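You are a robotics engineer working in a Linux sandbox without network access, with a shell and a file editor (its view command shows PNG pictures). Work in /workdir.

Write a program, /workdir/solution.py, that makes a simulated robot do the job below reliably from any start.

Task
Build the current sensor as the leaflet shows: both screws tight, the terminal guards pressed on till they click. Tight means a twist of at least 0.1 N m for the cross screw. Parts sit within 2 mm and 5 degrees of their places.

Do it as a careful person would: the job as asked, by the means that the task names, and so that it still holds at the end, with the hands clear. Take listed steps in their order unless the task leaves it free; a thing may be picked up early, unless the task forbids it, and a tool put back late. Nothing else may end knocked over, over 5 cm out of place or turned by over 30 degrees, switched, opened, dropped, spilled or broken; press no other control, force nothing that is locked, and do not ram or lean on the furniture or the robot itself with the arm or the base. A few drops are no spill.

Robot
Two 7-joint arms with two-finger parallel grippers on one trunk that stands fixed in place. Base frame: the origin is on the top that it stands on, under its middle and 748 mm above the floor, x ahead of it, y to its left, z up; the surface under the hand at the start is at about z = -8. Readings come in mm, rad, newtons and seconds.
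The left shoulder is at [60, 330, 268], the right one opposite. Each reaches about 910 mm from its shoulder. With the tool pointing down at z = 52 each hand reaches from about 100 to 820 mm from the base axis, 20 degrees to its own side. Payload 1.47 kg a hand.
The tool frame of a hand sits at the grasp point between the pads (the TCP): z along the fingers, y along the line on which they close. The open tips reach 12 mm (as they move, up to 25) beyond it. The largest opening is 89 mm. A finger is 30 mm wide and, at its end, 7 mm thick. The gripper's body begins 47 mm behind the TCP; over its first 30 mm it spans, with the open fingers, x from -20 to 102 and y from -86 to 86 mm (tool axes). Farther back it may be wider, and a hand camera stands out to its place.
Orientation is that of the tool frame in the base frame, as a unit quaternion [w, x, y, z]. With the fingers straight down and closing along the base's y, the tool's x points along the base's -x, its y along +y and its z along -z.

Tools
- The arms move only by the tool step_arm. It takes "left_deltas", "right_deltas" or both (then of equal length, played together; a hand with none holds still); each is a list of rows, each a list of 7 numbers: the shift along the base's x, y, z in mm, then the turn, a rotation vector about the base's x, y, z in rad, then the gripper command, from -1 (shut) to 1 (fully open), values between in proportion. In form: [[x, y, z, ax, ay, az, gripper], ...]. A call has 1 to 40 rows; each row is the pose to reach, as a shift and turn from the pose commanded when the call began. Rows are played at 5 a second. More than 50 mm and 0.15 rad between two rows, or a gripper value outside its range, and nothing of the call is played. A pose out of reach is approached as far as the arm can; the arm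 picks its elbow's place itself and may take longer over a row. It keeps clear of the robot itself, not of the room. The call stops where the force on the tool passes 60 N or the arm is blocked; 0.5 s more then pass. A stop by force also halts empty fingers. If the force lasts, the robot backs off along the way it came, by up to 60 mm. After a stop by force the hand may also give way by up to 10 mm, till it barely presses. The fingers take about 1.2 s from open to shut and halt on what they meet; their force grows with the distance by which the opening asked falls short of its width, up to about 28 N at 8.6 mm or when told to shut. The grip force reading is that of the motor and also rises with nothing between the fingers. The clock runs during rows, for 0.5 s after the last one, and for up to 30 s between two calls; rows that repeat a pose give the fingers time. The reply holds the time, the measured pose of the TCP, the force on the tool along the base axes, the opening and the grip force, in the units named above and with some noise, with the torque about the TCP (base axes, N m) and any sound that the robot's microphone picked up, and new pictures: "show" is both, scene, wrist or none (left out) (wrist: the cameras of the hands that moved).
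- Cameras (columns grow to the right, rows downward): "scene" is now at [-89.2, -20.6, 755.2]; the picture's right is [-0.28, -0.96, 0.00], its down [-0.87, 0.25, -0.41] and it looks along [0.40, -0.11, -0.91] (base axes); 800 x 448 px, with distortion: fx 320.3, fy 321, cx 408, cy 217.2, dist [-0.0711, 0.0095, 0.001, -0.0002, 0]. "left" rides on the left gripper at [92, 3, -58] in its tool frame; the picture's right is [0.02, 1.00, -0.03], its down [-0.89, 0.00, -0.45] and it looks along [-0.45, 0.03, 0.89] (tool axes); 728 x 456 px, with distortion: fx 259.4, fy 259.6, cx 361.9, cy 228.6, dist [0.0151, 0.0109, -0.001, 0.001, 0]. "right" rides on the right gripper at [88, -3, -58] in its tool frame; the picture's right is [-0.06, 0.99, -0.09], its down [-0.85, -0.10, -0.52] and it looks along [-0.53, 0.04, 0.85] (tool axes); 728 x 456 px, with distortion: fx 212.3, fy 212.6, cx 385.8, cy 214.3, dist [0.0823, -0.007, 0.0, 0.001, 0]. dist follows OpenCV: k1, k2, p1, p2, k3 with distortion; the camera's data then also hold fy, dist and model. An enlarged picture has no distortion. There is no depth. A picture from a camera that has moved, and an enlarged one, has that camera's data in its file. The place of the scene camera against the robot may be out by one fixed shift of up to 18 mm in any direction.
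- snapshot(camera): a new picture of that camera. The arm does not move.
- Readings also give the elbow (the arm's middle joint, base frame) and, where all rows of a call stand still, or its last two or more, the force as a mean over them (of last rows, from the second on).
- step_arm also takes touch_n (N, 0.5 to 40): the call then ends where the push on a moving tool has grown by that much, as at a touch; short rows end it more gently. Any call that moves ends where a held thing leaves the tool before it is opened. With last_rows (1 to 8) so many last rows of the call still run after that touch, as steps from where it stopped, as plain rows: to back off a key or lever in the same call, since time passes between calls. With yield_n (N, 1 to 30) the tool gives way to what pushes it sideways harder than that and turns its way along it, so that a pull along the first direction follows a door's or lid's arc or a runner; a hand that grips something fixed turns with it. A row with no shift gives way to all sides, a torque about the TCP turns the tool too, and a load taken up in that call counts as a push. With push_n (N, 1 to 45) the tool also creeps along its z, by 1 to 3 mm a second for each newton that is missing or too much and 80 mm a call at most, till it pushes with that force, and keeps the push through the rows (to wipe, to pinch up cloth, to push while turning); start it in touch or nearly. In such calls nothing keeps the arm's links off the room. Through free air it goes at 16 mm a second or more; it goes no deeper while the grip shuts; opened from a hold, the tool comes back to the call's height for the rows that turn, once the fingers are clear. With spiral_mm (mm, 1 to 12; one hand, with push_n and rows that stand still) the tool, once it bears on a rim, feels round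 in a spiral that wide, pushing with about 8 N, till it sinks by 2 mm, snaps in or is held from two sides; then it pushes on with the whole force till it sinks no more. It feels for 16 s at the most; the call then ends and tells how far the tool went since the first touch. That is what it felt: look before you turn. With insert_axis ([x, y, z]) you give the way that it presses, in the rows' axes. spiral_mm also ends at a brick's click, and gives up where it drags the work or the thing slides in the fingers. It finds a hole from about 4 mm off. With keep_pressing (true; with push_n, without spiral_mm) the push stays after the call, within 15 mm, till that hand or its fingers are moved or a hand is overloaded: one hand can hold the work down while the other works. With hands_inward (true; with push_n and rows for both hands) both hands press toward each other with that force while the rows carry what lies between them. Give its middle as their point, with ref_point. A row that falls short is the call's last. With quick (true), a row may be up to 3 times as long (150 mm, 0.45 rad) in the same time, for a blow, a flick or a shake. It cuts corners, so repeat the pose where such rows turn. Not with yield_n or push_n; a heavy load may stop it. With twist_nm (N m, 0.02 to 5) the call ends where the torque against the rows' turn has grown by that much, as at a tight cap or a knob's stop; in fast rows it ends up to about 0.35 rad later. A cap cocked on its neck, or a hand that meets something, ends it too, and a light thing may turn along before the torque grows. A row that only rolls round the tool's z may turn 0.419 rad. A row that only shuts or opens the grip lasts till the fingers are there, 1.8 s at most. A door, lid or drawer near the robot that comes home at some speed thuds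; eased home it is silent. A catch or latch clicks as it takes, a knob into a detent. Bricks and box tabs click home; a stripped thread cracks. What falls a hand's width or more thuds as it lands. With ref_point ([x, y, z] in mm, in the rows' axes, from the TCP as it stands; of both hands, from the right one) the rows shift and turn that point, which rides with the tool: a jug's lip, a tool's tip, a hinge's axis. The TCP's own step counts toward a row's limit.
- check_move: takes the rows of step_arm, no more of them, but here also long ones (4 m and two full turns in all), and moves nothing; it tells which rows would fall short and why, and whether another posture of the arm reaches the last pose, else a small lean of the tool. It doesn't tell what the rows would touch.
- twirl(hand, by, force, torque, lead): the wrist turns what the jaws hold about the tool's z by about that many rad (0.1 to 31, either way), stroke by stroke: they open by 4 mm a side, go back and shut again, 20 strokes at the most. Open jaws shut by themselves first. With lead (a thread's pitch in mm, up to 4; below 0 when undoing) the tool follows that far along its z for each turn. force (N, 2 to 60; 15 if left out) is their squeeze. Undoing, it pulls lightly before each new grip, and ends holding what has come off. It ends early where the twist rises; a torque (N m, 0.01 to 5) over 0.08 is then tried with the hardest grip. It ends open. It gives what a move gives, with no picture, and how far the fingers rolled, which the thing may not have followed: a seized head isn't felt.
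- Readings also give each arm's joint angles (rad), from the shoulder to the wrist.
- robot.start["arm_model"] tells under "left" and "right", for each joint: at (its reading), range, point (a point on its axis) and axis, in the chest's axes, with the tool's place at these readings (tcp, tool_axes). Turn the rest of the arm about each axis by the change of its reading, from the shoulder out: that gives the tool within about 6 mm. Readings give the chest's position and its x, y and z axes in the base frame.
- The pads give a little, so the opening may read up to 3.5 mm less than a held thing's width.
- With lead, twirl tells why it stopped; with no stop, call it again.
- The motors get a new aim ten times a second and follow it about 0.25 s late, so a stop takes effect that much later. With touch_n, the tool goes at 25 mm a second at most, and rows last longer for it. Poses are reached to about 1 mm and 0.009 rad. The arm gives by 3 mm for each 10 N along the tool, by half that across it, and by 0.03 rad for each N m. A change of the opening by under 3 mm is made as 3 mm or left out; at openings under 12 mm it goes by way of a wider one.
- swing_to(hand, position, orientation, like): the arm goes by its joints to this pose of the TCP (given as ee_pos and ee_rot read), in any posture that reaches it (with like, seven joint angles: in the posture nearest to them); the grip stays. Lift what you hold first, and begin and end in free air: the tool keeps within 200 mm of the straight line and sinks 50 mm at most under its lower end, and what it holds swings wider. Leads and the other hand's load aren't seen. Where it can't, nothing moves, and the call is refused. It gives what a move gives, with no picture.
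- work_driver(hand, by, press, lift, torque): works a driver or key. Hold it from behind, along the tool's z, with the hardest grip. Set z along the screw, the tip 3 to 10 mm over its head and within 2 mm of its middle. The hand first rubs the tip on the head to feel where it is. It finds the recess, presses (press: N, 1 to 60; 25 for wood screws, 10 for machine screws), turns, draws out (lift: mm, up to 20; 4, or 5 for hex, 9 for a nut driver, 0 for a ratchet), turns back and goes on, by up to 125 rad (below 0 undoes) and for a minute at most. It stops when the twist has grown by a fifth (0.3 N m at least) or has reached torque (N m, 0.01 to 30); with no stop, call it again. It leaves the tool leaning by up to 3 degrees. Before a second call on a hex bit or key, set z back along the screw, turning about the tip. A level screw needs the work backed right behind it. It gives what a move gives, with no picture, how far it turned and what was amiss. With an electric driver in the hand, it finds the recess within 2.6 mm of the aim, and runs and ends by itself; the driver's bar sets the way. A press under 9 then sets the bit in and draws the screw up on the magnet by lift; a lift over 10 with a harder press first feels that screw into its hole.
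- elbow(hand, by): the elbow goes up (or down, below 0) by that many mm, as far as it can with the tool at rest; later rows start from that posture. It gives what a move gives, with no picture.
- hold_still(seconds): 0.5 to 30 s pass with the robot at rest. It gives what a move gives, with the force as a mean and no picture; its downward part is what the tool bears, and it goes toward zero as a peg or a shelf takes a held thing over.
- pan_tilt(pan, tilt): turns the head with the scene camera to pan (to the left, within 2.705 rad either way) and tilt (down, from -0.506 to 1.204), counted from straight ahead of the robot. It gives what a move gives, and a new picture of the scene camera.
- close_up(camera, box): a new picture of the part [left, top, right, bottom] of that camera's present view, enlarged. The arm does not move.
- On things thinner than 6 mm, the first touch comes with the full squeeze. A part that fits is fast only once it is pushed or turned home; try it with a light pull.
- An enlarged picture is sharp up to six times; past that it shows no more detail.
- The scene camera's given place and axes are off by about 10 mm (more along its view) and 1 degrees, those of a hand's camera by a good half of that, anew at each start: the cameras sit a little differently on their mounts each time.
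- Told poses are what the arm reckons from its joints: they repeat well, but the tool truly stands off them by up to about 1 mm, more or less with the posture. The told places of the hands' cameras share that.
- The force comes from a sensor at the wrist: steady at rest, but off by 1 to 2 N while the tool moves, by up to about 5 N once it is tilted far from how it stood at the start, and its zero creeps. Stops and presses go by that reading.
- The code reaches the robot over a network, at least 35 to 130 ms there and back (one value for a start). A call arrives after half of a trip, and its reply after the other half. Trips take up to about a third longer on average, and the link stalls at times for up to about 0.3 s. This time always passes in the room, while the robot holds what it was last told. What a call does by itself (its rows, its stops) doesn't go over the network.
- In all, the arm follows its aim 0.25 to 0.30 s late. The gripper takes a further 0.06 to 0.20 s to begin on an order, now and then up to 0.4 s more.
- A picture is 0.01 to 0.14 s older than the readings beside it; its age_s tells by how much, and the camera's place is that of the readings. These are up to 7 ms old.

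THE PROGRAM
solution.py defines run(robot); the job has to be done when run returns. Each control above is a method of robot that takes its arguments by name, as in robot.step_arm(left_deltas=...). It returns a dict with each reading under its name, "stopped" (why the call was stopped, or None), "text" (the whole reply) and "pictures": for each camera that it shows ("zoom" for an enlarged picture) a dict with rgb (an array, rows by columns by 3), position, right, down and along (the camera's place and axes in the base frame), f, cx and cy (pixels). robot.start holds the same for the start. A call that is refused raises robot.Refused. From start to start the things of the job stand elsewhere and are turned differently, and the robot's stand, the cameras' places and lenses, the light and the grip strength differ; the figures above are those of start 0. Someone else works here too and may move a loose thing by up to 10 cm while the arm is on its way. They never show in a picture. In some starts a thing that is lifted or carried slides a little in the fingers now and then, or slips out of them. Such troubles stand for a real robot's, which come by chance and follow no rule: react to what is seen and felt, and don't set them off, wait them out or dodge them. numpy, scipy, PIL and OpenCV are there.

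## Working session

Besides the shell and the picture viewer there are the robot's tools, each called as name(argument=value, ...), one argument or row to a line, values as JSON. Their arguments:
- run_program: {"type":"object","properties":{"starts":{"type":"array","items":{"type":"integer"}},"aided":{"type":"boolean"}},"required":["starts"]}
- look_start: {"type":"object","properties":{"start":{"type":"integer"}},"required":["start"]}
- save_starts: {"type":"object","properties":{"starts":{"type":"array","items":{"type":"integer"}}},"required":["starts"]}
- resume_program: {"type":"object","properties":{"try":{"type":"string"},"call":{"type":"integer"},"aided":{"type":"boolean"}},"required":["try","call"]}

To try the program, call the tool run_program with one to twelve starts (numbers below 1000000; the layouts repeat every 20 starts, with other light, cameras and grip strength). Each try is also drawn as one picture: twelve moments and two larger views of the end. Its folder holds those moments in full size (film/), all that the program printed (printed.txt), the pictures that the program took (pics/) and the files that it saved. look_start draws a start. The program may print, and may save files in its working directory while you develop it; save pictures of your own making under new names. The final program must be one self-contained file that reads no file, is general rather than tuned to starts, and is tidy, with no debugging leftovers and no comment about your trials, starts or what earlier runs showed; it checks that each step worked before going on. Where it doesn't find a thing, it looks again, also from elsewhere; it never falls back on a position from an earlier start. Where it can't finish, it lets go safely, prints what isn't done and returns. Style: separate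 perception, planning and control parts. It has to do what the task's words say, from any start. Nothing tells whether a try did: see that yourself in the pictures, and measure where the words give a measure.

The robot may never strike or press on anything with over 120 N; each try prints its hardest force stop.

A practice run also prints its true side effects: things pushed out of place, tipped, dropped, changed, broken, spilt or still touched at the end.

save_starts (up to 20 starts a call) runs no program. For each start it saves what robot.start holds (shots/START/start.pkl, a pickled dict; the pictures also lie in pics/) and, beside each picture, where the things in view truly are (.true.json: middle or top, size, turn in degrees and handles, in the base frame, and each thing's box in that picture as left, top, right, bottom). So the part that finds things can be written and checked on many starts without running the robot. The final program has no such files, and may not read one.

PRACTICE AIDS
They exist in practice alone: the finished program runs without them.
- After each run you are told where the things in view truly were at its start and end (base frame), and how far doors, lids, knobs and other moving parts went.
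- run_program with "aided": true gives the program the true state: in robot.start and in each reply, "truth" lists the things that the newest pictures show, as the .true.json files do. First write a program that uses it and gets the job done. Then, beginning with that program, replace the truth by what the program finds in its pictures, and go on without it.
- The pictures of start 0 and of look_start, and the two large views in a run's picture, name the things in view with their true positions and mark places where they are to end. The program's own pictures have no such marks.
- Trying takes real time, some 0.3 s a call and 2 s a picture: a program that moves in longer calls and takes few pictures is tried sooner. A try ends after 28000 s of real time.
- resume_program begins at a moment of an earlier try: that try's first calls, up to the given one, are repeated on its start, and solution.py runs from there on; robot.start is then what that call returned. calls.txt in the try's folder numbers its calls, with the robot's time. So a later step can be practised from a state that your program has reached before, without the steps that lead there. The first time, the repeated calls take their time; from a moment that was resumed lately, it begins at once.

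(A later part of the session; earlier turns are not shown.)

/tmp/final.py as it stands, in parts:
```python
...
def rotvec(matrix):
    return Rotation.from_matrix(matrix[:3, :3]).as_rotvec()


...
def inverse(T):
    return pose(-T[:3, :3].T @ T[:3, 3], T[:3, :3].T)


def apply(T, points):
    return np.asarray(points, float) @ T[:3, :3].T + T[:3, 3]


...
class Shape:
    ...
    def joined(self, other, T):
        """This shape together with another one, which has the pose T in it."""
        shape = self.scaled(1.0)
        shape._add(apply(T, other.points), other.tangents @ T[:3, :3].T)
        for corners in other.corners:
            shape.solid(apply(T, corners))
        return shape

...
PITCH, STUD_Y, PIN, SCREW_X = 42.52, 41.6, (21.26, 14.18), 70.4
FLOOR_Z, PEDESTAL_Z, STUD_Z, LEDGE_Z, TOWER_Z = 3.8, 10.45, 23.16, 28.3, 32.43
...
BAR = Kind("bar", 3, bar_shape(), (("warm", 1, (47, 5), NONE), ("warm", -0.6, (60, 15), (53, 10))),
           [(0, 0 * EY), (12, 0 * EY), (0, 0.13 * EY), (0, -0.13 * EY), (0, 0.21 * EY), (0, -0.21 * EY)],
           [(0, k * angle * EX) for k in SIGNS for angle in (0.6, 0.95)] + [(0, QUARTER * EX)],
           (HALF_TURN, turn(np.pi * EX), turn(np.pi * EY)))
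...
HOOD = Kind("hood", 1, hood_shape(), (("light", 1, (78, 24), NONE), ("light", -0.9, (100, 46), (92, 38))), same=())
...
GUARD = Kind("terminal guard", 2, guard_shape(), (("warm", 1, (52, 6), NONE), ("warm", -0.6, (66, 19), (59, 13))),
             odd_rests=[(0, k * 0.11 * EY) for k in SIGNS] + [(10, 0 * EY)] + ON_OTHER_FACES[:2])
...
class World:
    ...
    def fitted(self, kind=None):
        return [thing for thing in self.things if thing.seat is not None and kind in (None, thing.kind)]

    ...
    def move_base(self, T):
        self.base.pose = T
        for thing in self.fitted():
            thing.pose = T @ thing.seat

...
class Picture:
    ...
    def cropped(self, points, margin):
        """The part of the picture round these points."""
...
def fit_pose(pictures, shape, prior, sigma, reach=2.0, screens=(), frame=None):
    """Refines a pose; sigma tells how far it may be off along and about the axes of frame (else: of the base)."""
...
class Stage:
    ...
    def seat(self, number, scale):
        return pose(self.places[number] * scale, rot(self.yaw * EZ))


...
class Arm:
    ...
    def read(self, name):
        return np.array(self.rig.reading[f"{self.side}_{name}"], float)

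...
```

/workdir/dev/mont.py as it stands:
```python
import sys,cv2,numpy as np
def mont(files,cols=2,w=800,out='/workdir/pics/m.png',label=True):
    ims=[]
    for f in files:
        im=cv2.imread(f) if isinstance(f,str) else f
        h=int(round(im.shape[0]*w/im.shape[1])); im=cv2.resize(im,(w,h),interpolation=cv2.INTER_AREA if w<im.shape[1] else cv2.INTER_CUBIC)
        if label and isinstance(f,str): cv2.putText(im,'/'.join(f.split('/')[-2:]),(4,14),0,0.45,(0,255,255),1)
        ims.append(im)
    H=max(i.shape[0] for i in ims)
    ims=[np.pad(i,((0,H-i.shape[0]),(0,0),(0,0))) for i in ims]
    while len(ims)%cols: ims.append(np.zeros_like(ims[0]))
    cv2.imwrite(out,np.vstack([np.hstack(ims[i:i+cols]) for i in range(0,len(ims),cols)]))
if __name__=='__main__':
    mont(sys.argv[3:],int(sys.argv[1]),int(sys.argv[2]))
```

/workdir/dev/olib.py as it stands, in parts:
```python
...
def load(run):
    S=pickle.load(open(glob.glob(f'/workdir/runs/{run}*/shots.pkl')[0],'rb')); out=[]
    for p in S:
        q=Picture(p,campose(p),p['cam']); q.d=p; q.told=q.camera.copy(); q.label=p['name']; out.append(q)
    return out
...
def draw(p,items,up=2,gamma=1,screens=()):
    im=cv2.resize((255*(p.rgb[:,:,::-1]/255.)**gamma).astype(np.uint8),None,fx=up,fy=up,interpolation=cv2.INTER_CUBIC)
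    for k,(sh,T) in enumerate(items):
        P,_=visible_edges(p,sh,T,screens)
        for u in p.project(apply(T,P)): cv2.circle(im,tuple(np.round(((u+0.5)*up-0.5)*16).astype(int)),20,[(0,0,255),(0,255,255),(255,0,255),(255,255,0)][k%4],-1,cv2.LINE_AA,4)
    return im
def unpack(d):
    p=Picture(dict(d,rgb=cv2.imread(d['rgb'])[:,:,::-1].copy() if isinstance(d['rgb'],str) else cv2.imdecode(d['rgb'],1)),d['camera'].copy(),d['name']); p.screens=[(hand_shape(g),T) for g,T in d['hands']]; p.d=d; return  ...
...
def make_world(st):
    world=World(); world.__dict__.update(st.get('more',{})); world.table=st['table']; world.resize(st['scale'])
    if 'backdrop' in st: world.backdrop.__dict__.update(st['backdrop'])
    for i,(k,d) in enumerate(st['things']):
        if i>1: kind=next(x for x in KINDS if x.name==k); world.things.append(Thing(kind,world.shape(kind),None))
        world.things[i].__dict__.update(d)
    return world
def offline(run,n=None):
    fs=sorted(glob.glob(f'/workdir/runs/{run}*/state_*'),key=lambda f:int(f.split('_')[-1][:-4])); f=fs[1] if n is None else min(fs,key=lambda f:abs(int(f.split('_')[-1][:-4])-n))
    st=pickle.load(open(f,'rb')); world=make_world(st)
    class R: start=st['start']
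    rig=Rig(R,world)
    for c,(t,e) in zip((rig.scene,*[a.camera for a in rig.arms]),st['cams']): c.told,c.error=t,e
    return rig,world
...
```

```bash
cd /workdir; cat src/20_picture.py
```

```text
# ----------------------------------------------------------------------------------------------
# Perception: pictures and the fit of edge models to them
# ----------------------------------------------------------------------------------------------

class Picture:
    """A picture with its lens and the pose of its camera."""

    DIRECTIONS = 8

    def __init__(self, data, camera, name):
        self.rgb = data["rgb"]
        self.camera = camera
        self.name = name
        self.focal = np.array([data["f"], data.get("fy", data["f"])], float)
        self.centre = np.array([data["cx"], data["cy"]], float)
        self.dist = np.array(data.get("dist", np.zeros(5)), float)
        self.size = np.array(self.rgb.shape[1::-1])
        self.screens, self.balls = [], np.zeros((0, 4))
        self._cache = {}

    @property
    def eye(self):
        return self.camera[:3, 3]

    def pixels(self, local):
        """Pixels of points given in the camera's frame; points out of sight land far outside."""
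        depth = local[..., 2:]
        p = local[..., :2] / np.maximum(depth, 1e-3)
        if self.dist.any():
            k1, k2, p1, p2, k3 = self.dist
            x, y = p[..., :1], p[..., 1:]
            r2 = np.minimum(x * x + y * y, 5.0)
            p = p * (1 + r2 * (k1 + r2 * (k2 + r2 * k3))) + (r2 < 5) * np.concatenate(
                [2 * p1 * x * y + p2 * (r2 + 2 * x * x), p1 * (r2 + 2 * y * y) + 2 * p2 * x * y], -1)
        return np.where(depth > 1, np.clip(p * self.focal + self.centre, -1e4, 1e4), -1e4)

    def project(self, points):
        return self.pixels(apply(inverse(self.camera), points))

    def contains(self, pixels, margin=0):
        return ((pixels >= margin) & (pixels <= self.size - 1 - margin)).all(-1)

    def rays(self, pixels):
        p = (np.asarray(pixels, float) - self.centre) / self.focal
        if self.dist.any():
            p = cv2.undistortPoints(p.reshape(-1, 1, 2), np.eye(3), self.dist).reshape(p.shape)
        return unit(np.concatenate([p, np.ones_like(p[..., :1])], -1)) @ self.camera[:3, :3].T

    def at_height(self, pixels, z):
        rays = self.rays(pixels)
        return self.eye + rays * (z - self.eye[2]) / np.minimum(rays[..., 2:], -1e-3)

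    def density(self, point):
        """Pixels for each mm at that point."""
        return self.focal[0] / max(apply(inverse(self.camera), point)[2], 20.0)

    def spread(self, point, length):
        """A length at that point in pixels, rounded to one of a few steps."""
        return min((2, 3, 4, 6, 9, 13), key=lambda n: abs(n - length * self.density(point)))

    def colours(self, points, image=None):
        return lookup(self.rgb if image is None else image, self.project(points))

    def tones(self, blur):
        key = ("tones", blur)
        if key not in self._cache:
            self._cache[key] = cv2.GaussianBlur(self.rgb.astype(np.float32), (0, 0), blur)
        return self._cache[key]

    def edge_maps(self, spread):
        """For each direction of a normal, how clearly an edge runs within spread pixels (0 to 1)."""
        key = ("edges", spread)
        if key not in self._cache:
            tones = self.tones(1.0)
            level = np.sqrt(tones.mean(2) + 20) / 12
            gx, gy = (cv2.Sobel(tones, cv2.CV_32F, *d, scale=1 / 8) for d in ((1, 0), (0, 1)))
            xx, yy, xy = (gx * gx).sum(2), (gy * gy).sum(2), (gx * gy).sum(2)
            power = (xx + yy) / level ** 2
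            strength = power / (power + 25 + 6 * np.median(power[::4, ::4]))
            angle = np.arctan2(2 * xy, xx - yy)
            disc = cv2.getStructuringElement(cv2.MORPH_ELLIPSE, (spread // 2 * 2 + 1,) * 2)
            maps = []
            for k in range(self.DIRECTIONS):
                match = np.maximum(np.cos(angle - np.float32(2 * np.pi * k / self.DIRECTIONS)), 0) ** 3
                maps.append(cv2.GaussianBlur(cv2.dilate(strength * match, disc), (0, 0), 0.3 + spread / 2))
            self._cache[key] = np.stack(maps)
        return self._cache[key]

    def cropped(self, points, margin):
        """The part of the picture round these points."""
        pixels, rim = self.project(points), margin * self.density(np.mean(points, 0))
        low = np.clip(pixels.min(0) - rim, 0, self.size - 16).astype(int)
        high = np.clip(pixels.max(0) + rim, low + 16, self.size).astype(int)
        (f, fy), (cx, cy) = self.focal, self.centre - low
        data = dict(rgb=self.rgb[low[1]:high[1], low[0]:high[0]], f=f, fy=fy, cx=cx, cy=cy, dist=self.dist)
        part = Picture(data, self.camera, self.name)
        part.screens = self.screens
        return part


def pieced(tiles, whole):
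    """Joins enlarged pictures taken from one place, each as bright as it is in the whole view."""
    f = np.median([t.focal[0] for t in tiles])
    low = np.floor(np.min([-t.centre / t.focal * f for t in tiles], 0))
    size = np.ceil(np.max([(t.size - t.centre) / t.focal * f for t in tiles], 0) - low).astype(int)
    rgb = np.zeros((size[1], size[0], 3), np.uint8)
    for t in tiles:
        ratio = f / t.focal
        warp = np.column_stack([np.diag(ratio), -t.centre * ratio - low])
        probes = np.array(list(itertools.product(np.linspace(0.05, 0.95, 20), repeat=2))) * t.size
        gain = np.median((whole.colours(t.eye + 1e3 * t.rays(probes)) + 1.0) / (lookup(t.rgb, probes) + 1.0))
        evened = np.clip(t.rgb * np.float32(gain), 1, 255).astype(np.uint8)
        cv2.warpAffine(evened, warp, size.tolist(), rgb, cv2.INTER_LINEAR, cv2.BORDER_TRANSPARENT)
    joined = Picture(dict(rgb=rgb, f=f, cx=-low[0], cy=-low[1]), whole.camera, whole.name)
    joined.screens, joined.balls = whole.screens, whole.balls
    return joined


def lookup(image, pixels):
    """The image's values at these pixels, interpolated."""
    flat = np.asarray(pixels, np.float32).reshape(-1, 2)
    padded = np.zeros((len(flat) // 1024 + 1, 1024, 2), np.float32)
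    padded.reshape(-1, 2)[:len(flat)] = flat
    values = cv2.remap(image, padded, None, cv2.INTER_LINEAR, borderMode=cv2.BORDER_REPLICATE)
    return values.reshape(-1, *image.shape[2:])[:len(flat)].reshape(*np.shape(pixels)[:-1], *image.shape[2:])


def unscreened(picture, points, screens=()):
    """Which points the camera sees past the hands and past the screens, given as (shape, pose)."""
    seen = picture.contains(picture.project(points), 3)
    for shape, T in [*picture.screens, *screens]:
        back = inverse(T)
        seen[seen] = ~shape.hides(apply(back, points[seen]), apply(back, picture.eye), shape.fringe)
    return seen


def visible_edges(picture, shape, T, screens=()):
    """The edge samples of a shape at pose T that the picture shows: their places and pixel normals."""
    eye = apply(inverse(T), picture.eye)
    points, tangents = shape.edges(eye)
    seen = ~shape.hides(points, eye, -0.06)
    seen[seen] = unscreened(picture, apply(T, points[seen]), screens)
    seen &= np.abs((unit(points - eye) * tangents).sum(1)) < 0.96
    points, tangents = points[seen], tangents[seen]
    along = unit(picture.project(apply(T, points + 0.1 * tangents)) - picture.project(apply(T, points)))
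    return points, along @ np.array([[0.0, 1.0], [-1.0, 0.0]])


def edge_candidates(picture, pixels, normals, reach, count=4):
    """The clearest colour steps along each normal: their offsets in pixels and their clarity (0 to 1)."""
    step = max(reach / 20, 0.5)
    blur = 0.7 if step < 0.8 else 1.0 if step < 1.6 else 2.0
    offsets = np.arange(-np.ceil(reach / step) - 2, np.ceil(reach / step) + 3) * step
    across = np.stack([-normals[:, 1], normals[:, 0]], 1)
    line = pixels[:, None] + offsets[:, None] * normals[:, None]
    profile = np.mean([lookup(picture.tones(blur), line + k * across[:, None]) for k in (-1.5, 0, 1.5)], 0)
    slope = np.linalg.norm(profile[:, 2:] - profile[:, :-2], axis=2) / (2 * step)
    before, here, after = slope[:, :-2], slope[:, 1:-1], slope[:, 2:]
    contrast = here * np.hypot(blur, 0.8) / np.sqrt(profile[:, 2:-2].mean(2) + 20)
    peaks = np.where((here > before) & (here >= after) & picture.contains(line[:, 2:-2], 1), contrast, 0)
    exact = offsets[2:-2] + step * np.clip(0.5 * (before - after) / np.minimum(before - 2 * here + after, -1e-6), -1, 1)
    best = np.argsort(-peaks, 1)[:, :count]
    peaks = np.take_along_axis(peaks, best, 1)
    clarity = peaks ** 2 / (peaks ** 2 + 0.4 ** 2) * np.sqrt(peaks / (peaks[:, :1] + 1e-9))
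    return np.take_along_axis(exact, best, 1), np.where(peaks > 0.12, clarity, 0)


class Sighting:
    """The edge samples of one shape in one picture, each with the colour steps found near it."""

    def __init__(self, picture, shape, T, reach, screens=()):
        self.picture = picture
        self.points, self.normals = visible_edges(picture, shape, T, screens)
        self.density = picture.density(apply(T, self.points.mean(0) if len(self.points) else np.zeros(3)))
        self.pixels = picture.project(apply(T, self.points))
        self.offsets, self.clarity = edge_candidates(picture, self.pixels, self.normals,
                                                     max(reach * self.density, 2.5))

    def moved(self, local):
        """How far the samples lie from where they were, along their normals, in pixels."""
        return ((self.picture.pixels(local) - self.pixels) * self.normals).sum(1)

    def match(self, moved, tolerance):
        """For each sample the way to the likeliest colour step in pixels, and the trust in it."""
        gaps = self.offsets - moved[:, None]
        trust = self.clarity * np.exp(-0.5 * (gaps / max(tolerance * self.density, 0.8)) ** 2)
        best = trust.argmax(1)[:, None]
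        return np.take_along_axis(gaps, best, 1)[:, 0], np.take_along_axis(trust, best, 1)[:, 0]


def settle(sightings, model, x, sigma, tolerance):
    """Gauss-Newton steps on x (prior: 0, give or take sigma); model(x) gives each sighting's camera points."""
    moved = [s.moved(p) for s, p in zip(sightings, model(x))]
    free = np.flatnonzero(sigma > 0)
    columns = []
    for i in free:
        nudge = np.eye(len(x))[i] * sigma[i] * 1e-3
        columns.append(np.concatenate([s.moved(p) - m for s, p, m in zip(sightings, model(x + nudge), moved)]) * 1e3)
    J = np.stack(columns, 1)
    cuts = np.cumsum([len(m) for m in moved])[:-1]
    start, change = x[free] / sigma[free], np.zeros(len(free))
    for width in tolerance * np.array([1.6, 1.3, 1.0, 1.0]):
        gaps, weights = [], []
        for s, m, d in zip(sightings, moved, np.split(J @ change, cuts)):
            gap, trust = s.match(m + d, width)
            gaps.append(gap)
            weights.append(trust / (1 + (max(width, 0.2) * s.density) ** 2))
        weighted = J.T * np.concatenate(weights)
        information = weighted @ J + np.eye(len(free))
        change += np.linalg.solve(information, weighted @ np.concatenate(gaps) - start - change)
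    x = x.copy()
    x[free] += change * sigma[free]
    return x


def nudged(T, x):
    """Pose T shifted by x[:3] and turned by x[3:6], in its own axes."""
    return T @ pose(x[:3], rot(x[3:6]))


class Fit:
    """A pose found in pictures, with the share of the model's edges that they confirm.

    The merit compares fits to the same pictures: one that explains more edges counts for more.
    """

    def __init__(self, T, share, samples):
        self.pose, self.support, self.merit = T, share, share + 0.25 * np.log(samples + 1)


def best_supported(fits):
    return max(fits, key=lambda fit: fit.support)


def likeliest(fits):
    return max(fits, key=lambda fit: fit.merit)


def support(sightings, points, tolerance):
    """The share of the edges that the pictures confirm; edges of rare directions count for more."""
    trust = np.concatenate([s.match(s.moved(p), tolerance)[1] for s, p in zip(sightings, points)])
    bins = []
    for k, s in enumerate(sightings):
        directions = (s.normals @ (1, 1j)) ** 2
        bins.append(4 * k + np.round(np.angle(directions * directions.sum().conjugate()) / QUARTER).astype(int) % 4)
    bins = np.concatenate(bins)
    weights = (np.bincount(bins)[bins] + 8.0) ** -0.5
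    return float(trust @ weights / max(weights.sum(), 4))


def fit_pose(pictures, shape, prior, sigma, reach=2.0, screens=(), frame=None):
    """Refines a pose; sigma tells how far it may be off along and about the axes of frame (else: of the base)."""
    frame = pose(apply(prior, shape.bounds.mean(0))) if frame is None else frame
    inside, x = inverse(frame) @ prior, np.zeros(6)
    while True:
        sightings = [Sighting(p, shape, nudged(frame, x) @ inside, reach, screens) for p in pictures]

        def model(x):
            return [apply(inverse(s.picture.camera) @ nudged(frame, x) @ inside, s.points) for s in sightings]

        x = settle(sightings, model, x, np.asarray(sigma, float), reach / 3)
        if reach <= 0.6:
            break
        reach = max(reach * 0.55, 0.6)
    count = sum(len(s.points) for s in sightings)
    return Fit(nudged(frame, x) @ inside, support(sightings, model(x), shape.roughness), count)


def edge_scores(picture, shape, T, offsets, spread, screens=()):
    """How well the shape's edges match the picture when they are shifted by each of these pixel offsets."""
    points, normals = visible_edges(picture, shape, T, screens)
    if len(points) < 12:
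        return np.zeros(len(offsets))
    thin = len(points) // 250 + 1
    pixels, offsets = np.round(picture.project(apply(T, points[::thin]))).astype(int), np.round(offsets).astype(int)
    bins = np.round(np.arctan2(normals[::thin, 1], normals[::thin, 0]) / np.pi * Picture.DIRECTIONS).astype(int)
    columns, rows = (np.clip(pixels[:, k, None] + offsets[:, k], 0, picture.size[k] - 1) for k in (0, 1))
    return picture.edge_maps(spread)[bins[:, None] % Picture.DIRECTIONS, rows, columns].mean(0)


def best_shift(picture, shape, T, reach, screens=(), spread=2):
    """Slides the shape's edges over the picture: the best score and the pose, at the same height, that gives it."""
    n = int(np.ceil(reach * picture.density(T[:3, 3]) / spread))
    offsets = spread * np.mgrid[-n:n + 1, -n:n + 1].reshape(2, -1).T
    scores = edge_scores(picture, shape, T, offsets, spread, screens)
    pixel = picture.project(T[:3, 3]) + offsets[scores.argmax()] * scores.any()
    return float(scores.max()), pose(picture.at_height(pixel, T[2, 3]), T[:3, :3])


def best_place(pictures, shape, T, reach, depth):
    """Slides a shape across the first picture, then along that ray in the others: the best score and its pose."""
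    spreads = [p.spread(T[:3, 3], 1.3) for p in pictures]
    score, T = best_shift(pictures[0], shape, T, reach, spread=spreads[0])
    middle = apply(T, shape.bounds.mean(0))
    shifts = np.outer(np.arange(-depth, depth + 1), unit(middle - pictures[0].eye))
    scores = np.full(len(shifts), score)
    for picture, spread in zip(pictures[1:], spreads[1:]):
        scores += edge_scores(picture, shape, T, picture.project(middle + shifts) - picture.project(middle), spread)
    return scores.max() / len(pictures), shifted(T, shifts[scores.argmax()])
```

```bash
cd /workdir; cat src/15_shape.py | sed -n 1,140p; sed -n 60,104p src/16_models.py; cat dev/dlib.py
```

```text
# ----------------------------------------------------------------------------------------------
# Models of the things
# ----------------------------------------------------------------------------------------------

class Shape:
    """A rigid thing as convex solids, with samples of the edges that a camera can see on it."""

    def __init__(self, spacing=2.0, fringe=-0.06, roughness=0.25):
        self.spacing, self.fringe, self.roughness = spacing, fringe, roughness
        self.points, self.tangents = np.zeros((0, 3)), np.zeros((0, 3))
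        self.rounds = np.zeros((0, 4))
        self.solids, self.corners = [], []

    def _fractions(self, length, least=1):
        n = max(least, int(length / self.spacing + 0.371))
        return (np.arange(n) + 0.5) / n

    def _add(self, points, tangents):
        self.points = np.vstack([self.points, points])
        self.tangents = np.vstack([self.tangents, np.broadcast_to(tangents, points.shape)])

    def line(self, a, b):
        a, b = np.array(a, float), np.array(b, float)
        self._add(a + self._fractions(norm(b - a))[:, None] * (b - a), unit(b - a))

    def loop(self, corners):
        for a, b in zip(corners, np.roll(corners, 1, 0)):
            self.line(a, b)

    def circle(self, x, y, z, radius):
        angles = 2 * np.pi * self._fractions(2 * np.pi * radius, 12)
        ring = np.stack([np.cos(angles), np.sin(angles), 0 * angles], 1)
        self._add((x, y, z) + radius * ring, np.cross(EZ, ring))

    def solid(self, corners):
        corners = np.array(corners, float)
        self.solids.append(np.unique(ConvexHull(corners).equations.round(6), axis=0))
        self.corners.append(corners)

    def prism(self, outline, low, high, edges="tbs"):
        """An upright solid; edges names those that show: t(op), b(ottom), s(ides)."""
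        bottom, top = lifted(outline, low), lifted(outline, high)
        self.solid([*bottom, *top])
        if "t" in edges:
            self.loop(top)
        if "b" in edges:
            self.loop(bottom)
        if "s" in edges:
            for a, b in zip(bottom, top):
                self.line(a, b)

    def cylinder(self, x, y, low, high, radius, top_radius=None, edges="ts"):
        top_radius = radius if top_radius is None else top_radius
        self.solid([*lifted(disc(x, y, radius), low), *lifted(disc(x, y, top_radius), high)])
        if "t" in edges:
            self.circle(x, y, high, top_radius)
        if "b" in edges:
            self.circle(x, y, low, radius)
        if "s" in edges:
            a, b = np.array([x, y, low, radius]), np.array([x, y, high, top_radius])
            self.rounds = np.vstack([self.rounds, a + self._fractions(high - low, 2)[:, None] * (b - a)])

    def scaled(self, scale):
        shape = Shape(self.spacing, self.fringe, self.roughness)
        shape.points, shape.tangents, shape.rounds = self.points * scale, self.tangents, self.rounds * scale
        shape.solids = [planes * (1, 1, 1, scale) for planes in self.solids]
        shape.corners = [corners * scale for corners in self.corners]
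        return shape

    def joined(self, other, T):
        """This shape together with another one, which has the pose T in it."""
        shape = self.scaled(1.0)
        shape._add(apply(T, other.points), other.tangents @ T[:3, :3].T)
        for corners in other.corners:
            shape.solid(apply(T, corners))
        return shape

    def bounds(self):
        corners = np.vstack(self.corners)
        return np.array([corners.min(0), corners.max(0)])

    @property
    def box(self):
        return np.array(box_corners(*self.bounds.T))

    def edges(self, eye):
        """Edge samples and their tangents, with the outlines of round parts as seen from eye."""
        centres, radii = self.rounds[:, :3], self.rounds[:, 3:]
        side = radii * unit(np.cross(EZ, eye - centres))
        return (np.vstack([self.points, centres + side, centres - side]),
                np.vstack([self.tangents, np.tile(EZ, (2 * len(centres), 1))]))

    def hides(self, points, eye, grown):
        """Which points lie behind the solids, grown by so many mm, as seen from eye."""
        hidden = np.zeros(len(points), bool)
        for planes in self.solids:
            far = planes[:, :3] @ eye + planes[:, 3] - grown
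            if far.max() < 0:
                continue
            near = points @ planes[:, :3].T + planes[:, 3] - grown
            crossing = near / np.where(np.abs(near - far) < 1e-9, 1e-9, near - far)
            enters = np.where(near > 0, np.where(far > 0, 2, crossing), 0).max(1)
            leaves = np.where((far > 0) & (near <= 0), crossing, 1).min(1)
            hidden |= enters < leaves
        return hidden

    def distance(self, points):
        """About how far points lie outside the solids (below 0: inside)."""
        return np.min([(points @ planes[:, :3].T + planes[:, 3]).max(-1) for planes in self.solids], 0)


def lifted(outline, z):
    return np.array([(x, y, z) for x, y in outline], float)


def disc(x, y, radius):
    return [(x + radius * np.cos(a), y + radius * np.sin(a)) for a in np.arange(12) * np.pi / 6]


def rectangle(half_x, half_y, x=0.0, y=0.0, chamfer=0.0):
    corners = []
    for k, (sx, sy) in enumerate(((1, 1), (-1, 1), (-1, -1), (1, -1))):
        pair = [(x + sx * half_x, y + sy * (half_y - chamfer)), (x + sx * (half_x - chamfer), y + sy * half_y)]
        corners += pair[::-1 if k % 2 else 1] if chamfer else pair[:1]
    return corners
def bar_shape():
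    s = Shape(1.5)
    s.prism(rectangle(50.17, 7.64, chamfer=1.9), 0, BAR_THICKNESS, "tb")
    for k in SIGNS:
        for z in (0, BAR_THICKNESS):
            s.circle(k * STUD_Y, 0, z, 3.1)
    return s


def block_shape():
    s = Shape(1.0)
    for k in SIGNS:
        s.prism(rectangle(12.15, 1.2, 0, k * 9.04), 0.2, 13.35)
    s.prism(rectangle(8.12, 7.84), 0, 13.6, "tb")
    for x in (-4.26, 0, 4.26):
        s.loop(lifted(rectangle(1.19, 3.8, x), 13.6))
    return s


def board_shape():
    s = Shape(2.0)
    s.prism(rectangle(62.45, 20.79, chamfer=1.9), 0, 1.9, "t")
    for k in SIGNS:
        s.circle(k * PIN[0], PIN[1], 1.9, 2.24)
        s.prism(rectangle(3.88, 2.88, k * 42.45, -1.89), 1.9, 2.88, "t")
    s.cylinder(0, CONNECTOR_Y, 1.9, 17.8, CONNECTOR_RADIUS, edges="s")
    for radius in (4.75, 6.15):
        s.circle(0, CONNECTOR_Y, 19.1, radius)
    return s


def hood_shape():
    s = Shape(2.5)
    x, y = 80.83, 26.5
    s.prism(rectangle(x, y), HOOD_HEIGHT - HOOD_WALL, HOOD_HEIGHT, "t")
    s.circle(0, CONNECTOR_Y, HOOD_HEIGHT, 8.34)
    for k in SIGNS:
        s.circle(k * SCREW_X, 0, HOOD_HEIGHT, 3.27)
        s.prism(rectangle(x, HOOD_WALL / 2, 0, k * (y - HOOD_WALL / 2)), 0, HOOD_HEIGHT, "")
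        s.prism(rectangle(8.7, y, k * (x - 8.7)), HOOD_HEIGHT - HOOD_PAD, HOOD_HEIGHT, "")
        s.line((-x, k * y, 0), (x, k * y, 0))
        for j in SIGNS:
            s.line((j * x, k * y, 0), (j * x, k * y, HOOD_HEIGHT))
    return s

# development harness: loads src, logs calls, keeps pictures
import builtins,glob,os,pickle,time,traceback,sys
for _f in sorted(glob.glob('/workdir/src/[0-9]*.py')): exec(compile(open(_f).read(),_f,'exec'))
np.set_printoptions(precision=2,suppress=True,linewidth=220)
_log=open('log.txt','w')
def log(*a): builtins.print(*a,file=_log,flush=True)
class Spy:
    def __init__(s,robot): s._r=robot; s.start=robot.start; s.Refused=robot.Refused; s.n=0; s.truth={}; s.t0=time.time()
    def __getattr__(s,name):
        f=getattr(s._r,name)
        def g(**kw):
            if time.time()-s.t0>LIMIT[0]: raise TimeoutError('real time')
            s.n+=1; side='left' if 'left_deltas' in kw else 'right' if 'right_deltas' in kw else kw.get('hand')
            short={k:(f'{len(v)}x{np.array(v[-1])}' if k.endswith('deltas') else np.array(v) if isinstance(v,list) else v) for k,v in kw.items() if k!='orientation'}
            short=' '.join(f'{k}={v}' for k,v in short.items())
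            try: r=f(**kw)
            except s.Refused as e: log(f'  #{s.n} {name} {short} REFUSED {e}'); raise
            if name=='check_move': log(f'  #{s.n} {name} {short} {r["text"][:200]}')
            elif side and 't' in r:
                extra=r['text'].split('head pan, tilt')[-1].split('\n',1)[1:]
                log(f'  #{s.n} t{r["t"]} {name} {short} -> {r[side+"_ee_pos"]} F{r[side+"_ft_force"]} M{r[side+"_moment"]} g{r[side+"_finger_gap"]}', np.array(r[side+'_joint angles']) if name=='swing_to' or len(kw.get(side+'_deltas',()))>5 else '', ' | '.join(extra).replace('\n',' | ').replace('the force on the tool changed by as much as was asked; the commanded pose now lies on the row\'s line, as far along as the tool got','TOUCH')[:400],*[f'{k}={r[k]}' for k in r if 'sound' in k or 'heard' in k])
            else: log(f'  #{s.n} {name} {short}')
            s.last=r
            return r
        return g
def stash(p):
    os.makedirs('kept',exist_ok=True); path=os.path.abspath(f'kept/{len(KEPT)}.jpg'); cv2.imwrite(path,p.rgb[:,:,::-1],[cv2.IMWRITE_JPEG_QUALITY,97,cv2.IMWRITE_JPEG_SAMPLING_FACTOR,cv2.IMWRITE_JPEG_SAMPLING_FACTOR_444]); return path
def pack(p,**kw): return dict(rgb=stash(p),f=p.focal[0],fy=p.focal[1],cx=p.centre[0],cy=p.centre[1],dist=p.dist,camera=p.camera,name=p.name,hands=[(sh.gap,T) for sh,T in p.screens],**kw)
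KEPT=[]; SPY=[]; LIMIT=[8000]
def keep(pictures,label,**kw):
    for p in pictures: KEPT.append(pack(p,label=label,n=SPY[0].n,truth=SPY[0].last.get('truth'),**kw))
def world_state(world):
    kn=lambda t: t.kind.name if t.kind else None
    return dict(more={k:getattr(world,k) for k in ('base_home','surveyed')},homes={k.name:v for k,v in world.homes.items()},table=world.table,scale=world.scale,things=[(kn(t),{k:v for k,v in t.__dict__.items() if k not in('kind','shape')}) for t in world.things])
def save_state(rig,world,name):
    st=dict(n=SPY[0].n,backdrop=world.backdrop.__dict__,**world_state(world),
      cams=[(c.told,c.error) for c in (rig.scene,*[a.camera for a in rig.arms])],opening=[a.opening for a in rig.arms],start={k:v for k,v in SPY[0].start.items()})
    pickle.dump(st,open(f'state_{name}.pkl','wb'))
def load_state(robot,path):
    st=pickle.load(open(path,'rb')); now=robot.start; robot.start=st['start']; robot.n=st['n']; world=World(); rig=Rig(robot,world)
    world.__dict__.update(st.get('more',{})); world.table=st['table']; world.resize(st['scale']); world.backdrop.__dict__.update(st['backdrop'])
    for i,(k,d) in enumerate(st['things']):
        if i>1: kind=next(x for x in KINDS if x.name==k); world.things.append(Thing(kind,world.shape(kind),None))
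        world.things[i].__dict__.update(d)
    world.homes={k:st['homes'][k.name] for k in KINDS if k.name in st['homes']}
    for c,(t,e) in zip((rig.scene,*[a.camera for a in rig.arms]),st['cams']): c.told,c.error=t,e
    for a,o in zip(rig.arms,st['opening']): a.opening=o
    rig.call('hold_still',seconds=0.5)
    return rig,world
```

```bash
cd /workdir; cat > /tmp/v.py <<'E'
exec(open('/workdir/dev/olib.py').read())
run=glob.glob('/workdir/runs/063_start409')[0]; D=pickle.load(open(run+'/kept.pkl','rb'))
rig,world=offline('063_start409',1164); s=world.scale
hood=world.fitted(HOOD)[0]; print('hood seat',hood.seat[:3,3],rotvec(hood.seat))
ims=[]
for n in (1230,1383,1211,1320):
    d=min((d for d in D if d['label']=='base'),key=lambda d:abs(d['n']-n)); p=unpack(d); T=d['fit']
    items=[(world.base.shape,T)]+[(t.shape,T@t.seat) for t in world.fitted(BAR)]+[(hood.shape,T@hood.seat)]
    pts=apply(T,np.array([(x*s,STUD_Y*s,z) for x in (-PITCH,PITCH,-85,85) for z in (0,STUD_Z)]))
    c=p.cropped(pts[:4],16); print(d['n'],c.size,T[:3,3])
    im=draw(c,items,3,0.7,[(hood.shape,T@hood.seat)]); ims.append(im[:1100,:620])
mont(ims,4,450)
E
python3 /tmp/v.py
```

```text
hood seat [ 0.    0.   16.14] [0. 0. 0.]
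1230 [ 97 287] [317.2   64.08   9.12]
1383 [ 97 286] [316.34  63.75   9.  ]
1213 [ 97 288] [317.68  63.97   9.08]
1318 [ 92 278] [317.24  63.64   9.08]
```

View /workdir/pics/m.png

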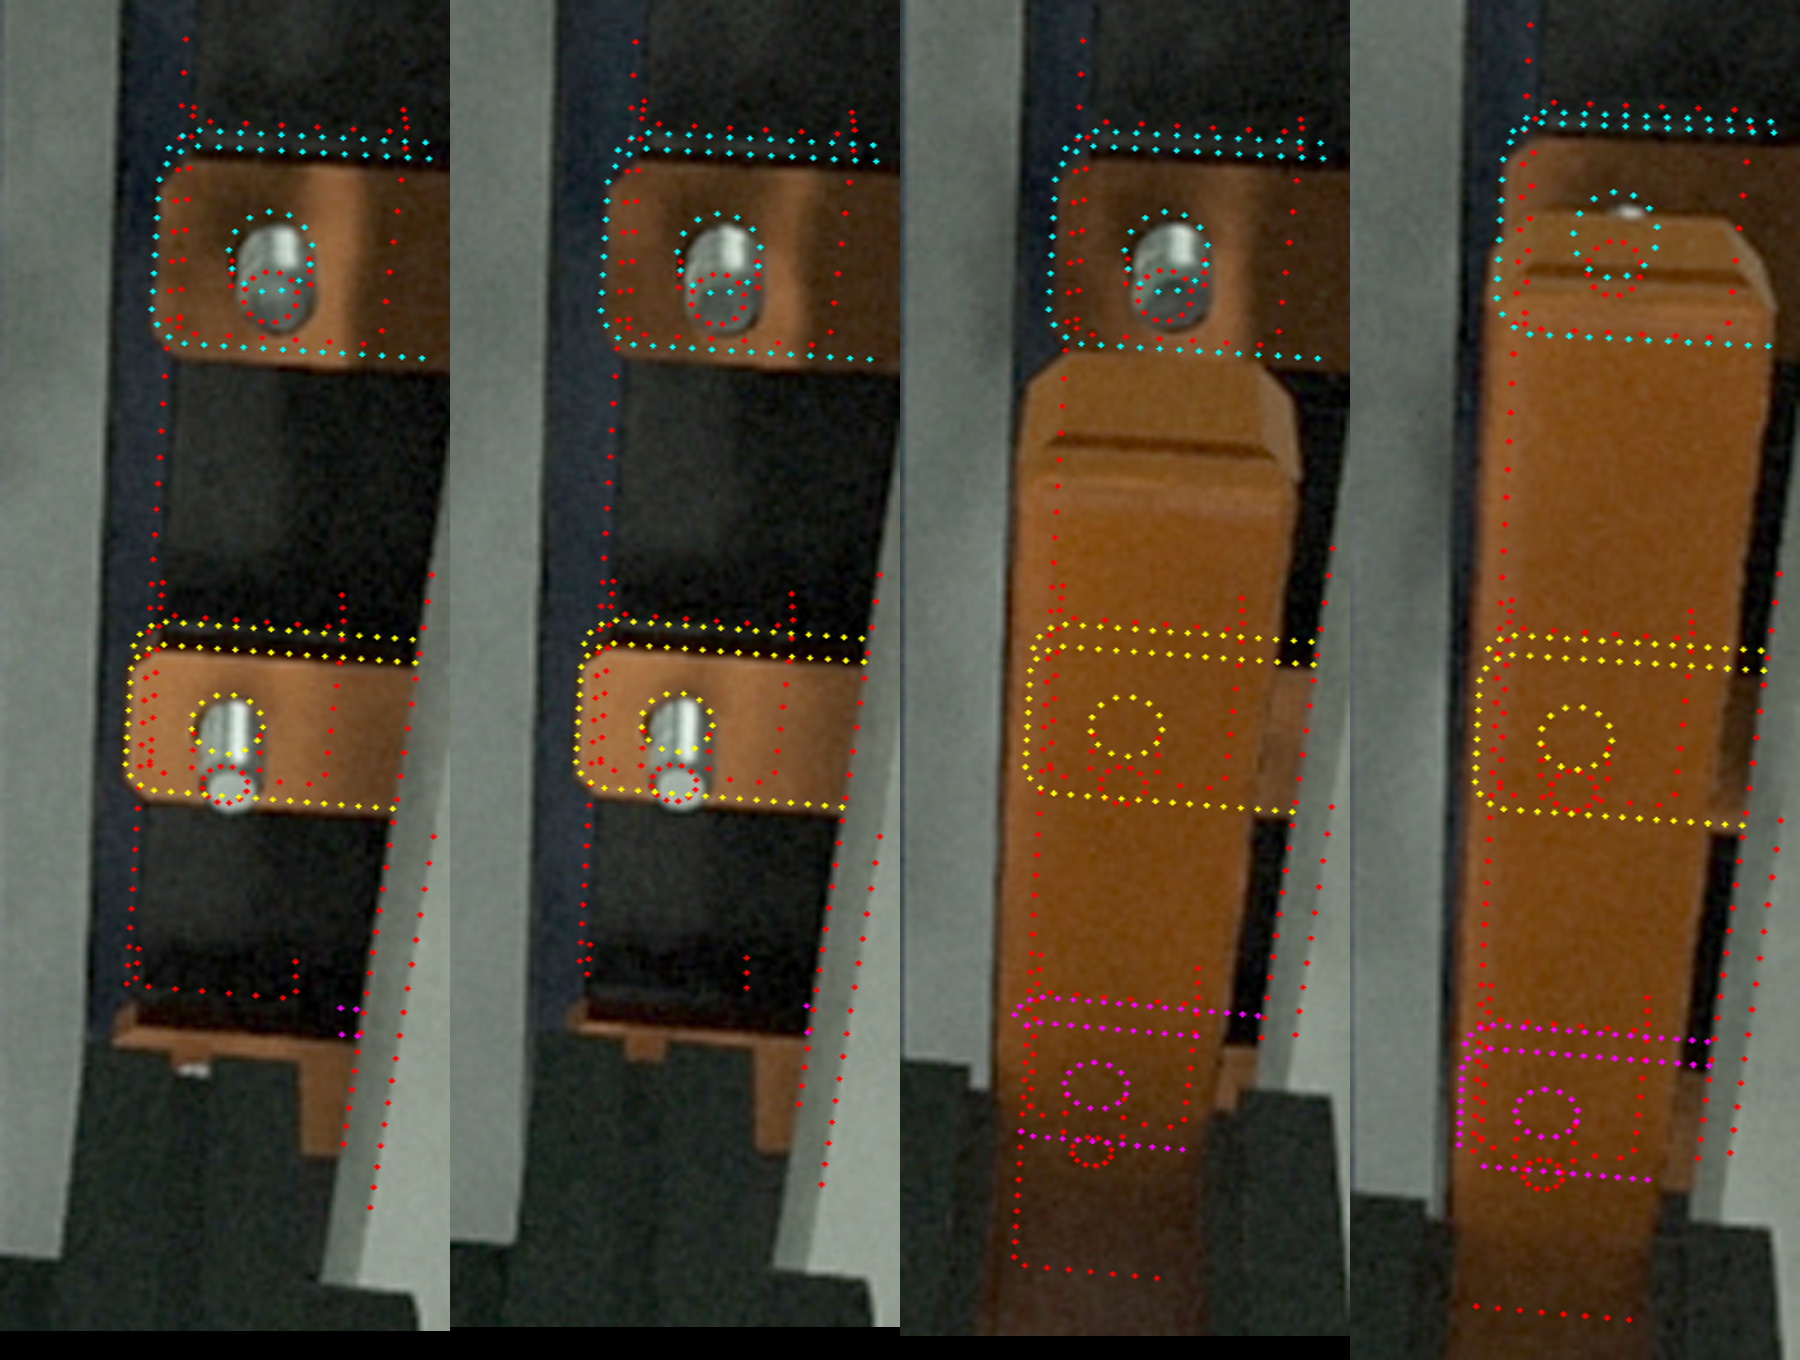

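```bash
cd /workdir; cat > dev/t41.py <<'E'
# base fit with and without the hood, at the guard stage
exec(open('/workdir/dev/olib.py').read())
log=lambda *a:None
for run in sorted(glob.glob('/workdir/runs/0[456]*')):
    if not os.path.exists(run+'/kept.pkl') or not os.path.exists(run+'/kept'): continue
    D=pickle.load(open(run+'/kept.pkl','rb'))
    held=[d for d in D if d['label']=='held' and d['kind']=='terminal guard']
    if not held: continue
    out=[]; seen={}
    for h in held:
        d=next((d for d in D if d['label']=='base' and d['n']==h['n']+1),None)
        if d is None: continue
        side=np.sign(apply(inverse(d['fit']),h['fit'][:3,3])[1])
        seen[side]=seen.get(side,0)+1
        if seen[side]>2: continue
        fs=sorted(glob.glob(run+'/state_*'),key=lambda f:int(f.split('_')[-1][:-4])); f=[f for f in fs if int(f.split('_')[-1][:-4])<=d['n']][-1]
        world=make_world(pickle.load(open(f,'rb'))); world.move_base(d['fit']); p=unpack(d)
        shape=world.base.shape
        for b in world.fitted(BAR): shape=shape.joined(b.shape,b.seat)
        screens=[t.screen for t in world.fitted() if t.kind is not BAR]+[(world.shape(GUARD),h['fit']),world.fixture.screen]
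        fit=fit_pose([p],shape,d['fit'],(1,1,0.5,0.002,0.002,0.01),1.5,screens)
        dl=apply(inverse(d['fit']),apply(fit.pose,np.array([0,side*STUD_Y,STUD_Z])*world.scale))-np.array([0,side*STUD_Y,STUD_Z])*world.scale
        out.append('%+d[%.1f %.1f %.1f]%.2f'%(side,*dl,fit.support))
    print(run.split('/')[-1],'%.2f'%world.scale,*out,flush=True)
E
python3 dev/t41.py
```

```text
042_start134 1.00 -1[0.1 -0.3 0.8]0.60 -1[-0.0 -0.4 0.7]0.59 +1[-0.1 -0.2 1.4]0.67 +1[-0.1 -0.1 0.8]0.59
042_start135 1.06 -1[0.1 -0.3 0.3]0.70 -1[-0.1 -0.2 -0.1]0.65 +1[-0.1 -0.4 0.1]0.70 +1[-0.2 -0.3 0.4]0.60
042_start138 1.04 -1[-0.2 -0.1 0.3]0.73 -1[-0.1 -0.4 -0.1]0.70 +1[0.4 0.1 -0.5]0.52 +1[0.9 0.5 -0.1]0.51
042_start139 1.02 -1[0.9 -0.5 0.1]0.62 -1[0.0 -0.3 -0.2]0.72 +1[0.4 0.2 0.0]0.73 +1[0.4 0.3 0.0]0.71
042_start143 0.99 -1[-0.4 0.1 0.5]0.69 -1[-0.4 0.3 0.4]0.67 +1[-0.4 0.0 0.1]0.68 +1[-0.1 0.0 0.7]0.71
042_start148 1.01 -1[0.2 -0.1 -0.1]0.75 -1[0.2 -0.1 0.1]0.72 +1[-0.2 -0.3 -0.4]0.72 +1[-0.1 -0.2 -0.0]0.76
042_start164 1.04 -1[0.1 0.2 -0.3]0.74 -1[0.1 0.1 -0.2]0.75 +1[-0.7 0.4 -0.6]0.77 +1[-0.6 1.3 -0.7]0.79
042_start190 1.06 -1[-0.2 -0.1 -0.0]0.58 -1[-1.0 0.2 0.2]0.68 +1[-0.6 -0.6 0.3]0.64 +1[-0.6 -0.3 0.3]0.73
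046_start140 1.02 -1[-0.1 -0.3 -0.4]0.72 -1[-0.1 -0.5 0.2]0.68 +1[-0.1 -0.6 -0.6]0.72 +1[-0.4 -1.2 -0.3]0.66
046_start141 1.04 -1[-0.2 0.1 -0.4]0.64 -1[0.6 0.2 -0.4]0.66 +1[-0.3 0.1 -0.4]0.72 +1[-0.2 -0.1 -0.4]0.68
046_start142 0.98 -1[0.5 0.4 0.0]0.75 -1[0.5 0.5 0.0]0.72 +1[0.0 0.4 -0.4]0.75 +1[0.1 0.4 -0.1]0.74
046_start145 1.05 -1[-0.7 -0.3 -0.4]0.72 -1[-0.7 -0.2 -0.5]0.69 +1[0.3 0.1 0.5]0.65 +1[-0.5 -0.8 0.6]0.58
046_start147 1.03 -1[-0.2 -0.4 0.5]0.74 -1[-0.2 -0.3 0.2]0.71 +1[0.2 0.3 0.6]0.71 +1[0.1 0.3 0.2]0.70
046_start149 0.98 -1[-0.2 0.2 0.3]0.75 -1[-0.3 0.2 -0.2]0.69 +1[0.7 0.8 0.2]0.71 +1[0.3 0.3 0.7]0.78
046_start156 1.05 -1[-0.3 0.8 0.2]0.65 -1[0.2 -0.1 1.0]0.57 +1[-0.2 0.0 0.9]0.55 +1[-0.3 -0.1 0.4]0.59
046_start166 1.01 -1[0.4 -0.2 0.1]0.69 -1[0.3 0.3 -0.1]0.64 +1[0.1 0.1 0.2]0.64 +1[0.2 0.1 0.3]0.61
046_start172 1.00 -1[-0.2 0.2 0.8]0.67 -1[-0.2 0.2 0.7]0.60 +1[0.5 0.9 -1.1]0.68 +1[0.5 0.1 -0.2]0.52
046_start184 1.04 -1[0.1 0.1 -0.3]0.73 -1[0.6 -0.0 -0.0]0.71 +1[0.4 0.5 0.8]0.45 +1[-0.2 1.6 -0.6]0.58
050_start200 1.02 -1[-0.1 -0.3 0.0]0.69 -1[-0.2 -0.2 -0.1]0.68 +1[-0.3 -0.8 -0.1]0.66 +1[-0.3 -0.9 0.2]0.69
050_start203 0.99 -1[-0.7 -0.8 0.5]0.65 -1[-0.4 -1.0 0.8]0.59 +1[-0.3 -0.5 -1.1]0.62 +1[-0.3 -0.4 -1.1]0.64
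050_start206 1.01 -1[-0.4 0.1 0.0]0.72 -1[-0.5 0.2 0.0]0.72 +1[0.3 -0.1 -0.3]0.65 +1[0.5 -0.4 0.1]0.67
050_start208 1.01 -1[0.0 -0.3 0.4]0.59 -1[-0.0 -0.3 0.1]0.60 +1[0.5 -1.0 -0.1]0.62 +1[0.1 0.1 0.8]0.64
050_start210 1.06 -1[-0.5 -0.7 0.2]0.55 -1[-0.7 -0.1 -0.2]0.61 +1[-0.1 -0.6 0.9]0.56 +1[-0.2 0.5 0.4]0.57
050_start211 1.00 -1[-0.8 0.5 -0.2]0.71 -1[0.1 0.4 0.2]0.59 +1[0.1 0.8 0.2]0.65 +1[0.5 0.5 0.4]0.69
050_start213 1.04 -1[0.4 -0.1 0.5]0.73 -1[0.4 0.3 0.1]0.68 +1[-0.1 0.2 0.3]0.43 +1[0.0 0.4 0.1]0.41
050_start215 1.06 -1[0.1 -0.1 0.2]0.69 -1[0.3 -0.1 0.3]0.74 +1[0.6 -0.2 0.1]0.68 +1[0.6 -0.2 -0.1]0.66
050_start217 1.03 -1[0.6 0.1 -0.5]0.60 -1[0.0 -0.3 0.3]0.64 +1[0.1 -0.4 -0.2]0.65 +1[-0.1 0.4 0.2]0.59
050_start218 1.04 -1[-0.1 0.2 -0.4]0.67 -1[-0.4 0.7 -1.0]0.56 +1[-0.4 0.4 0.0]0.60 +1[-0.7 -0.0 -0.6]0.54
050_start219 1.02 -1[-0.1 0.1 -0.0]0.40 -1[-0.3 0.4 0.2]0.43 +1[-0.3 0.7 1.7]0.57 +1[-0.2 0.9 0.3]0.59
063_start319 1.02 -1[0.7 0.2 0.3]0.74 -1[-0.0 0.4 0.1]0.71 +1[0.3 -0.2 0.8]0.66 +1[0.5 0.0 0.4]0.57
063_start324 1.04 -1[-0.8 0.2 0.1]0.70 -1[-0.7 0.2 0.3]0.66 +1[0.2 0.5 0.7]0.59 +1[0.0 0.0 0.7]0.57
063_start327 1.03 -1[-0.3 -0.3 -0.1]0.73 -1[-0.2 -0.1 -0.2]0.71 +1[0.0 -0.4 -0.5]0.72 +1[-0.9 0.9 -0.3]0.55
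063_start334 1.00 -1[-0.0 -0.5 0.8]0.72 -1[-0.1 -0.4 1.6]0.66 +1[-0.4 -0.5 -0.2]0.72 +1[-0.2 -0.2 0.9]0.66
063_start352 1.00 -1[-0.1 -0.4 0.6]0.61 -1[-0.1 -0.5 0.5]0.54 +1[0.4 -0.3 -0.6]0.69 +1[0.3 -0.2 -0.5]0.68
063_start368 1.01 -1[-0.1 0.2 -0.3]0.67 -1[-0.1 0.2 -0.0]0.70 +1[-0.6 0.3 0.5]0.60 +1[-0.8 0.7 0.6]0.66
063_start378 1.04 -1[-0.2 0.3 0.8]0.55 -1[-0.3 0.1 0.8]0.55 +1[-0.8 0.7 0.4]0.73 +1[-0.7 0.4 0.5]0.69
063_start405 1.05 -1[-0.0 -0.4 0.2]0.65 -1[-0.1 -0.1 0.0]0.66 +1[0.4 -0.0 -0.8]0.60 +1[0.4 0.7 -0.8]0.63
063_start409 0.98 -1[-0.2 -0.7 0.7]0.67 -1[-0.2 -0.6 0.4]0.63 +1[-1.0 -0.9 -0.1]0.66 +1[-0.4 -0.5 0.7]0.53
063_start437 1.04 -1[0.3 0.4 0.3]0.58 -1[0.1 0.3 0.6]0.64 +1[-0.9 0.6 0.2]0.59 +1[-0.2 1.0 -0.8]0.54
063_start441 1.04 -1[-0.8 -0.1 0.4]0.69 -1[-0.8 -0.2 0.4]0.74 +1[-0.4 0.2 0.4]0.65 +1[-0.4 -0.0 -0.1]0.73
063_start494 1.00 -1[0.1 -0.5 0.2]0.75 -1[0.1 -0.5 0.2]0.72 +1[0.1 -0.6 0.2]0.76 +1[0.1 -0.2 -0.0]0.71
```

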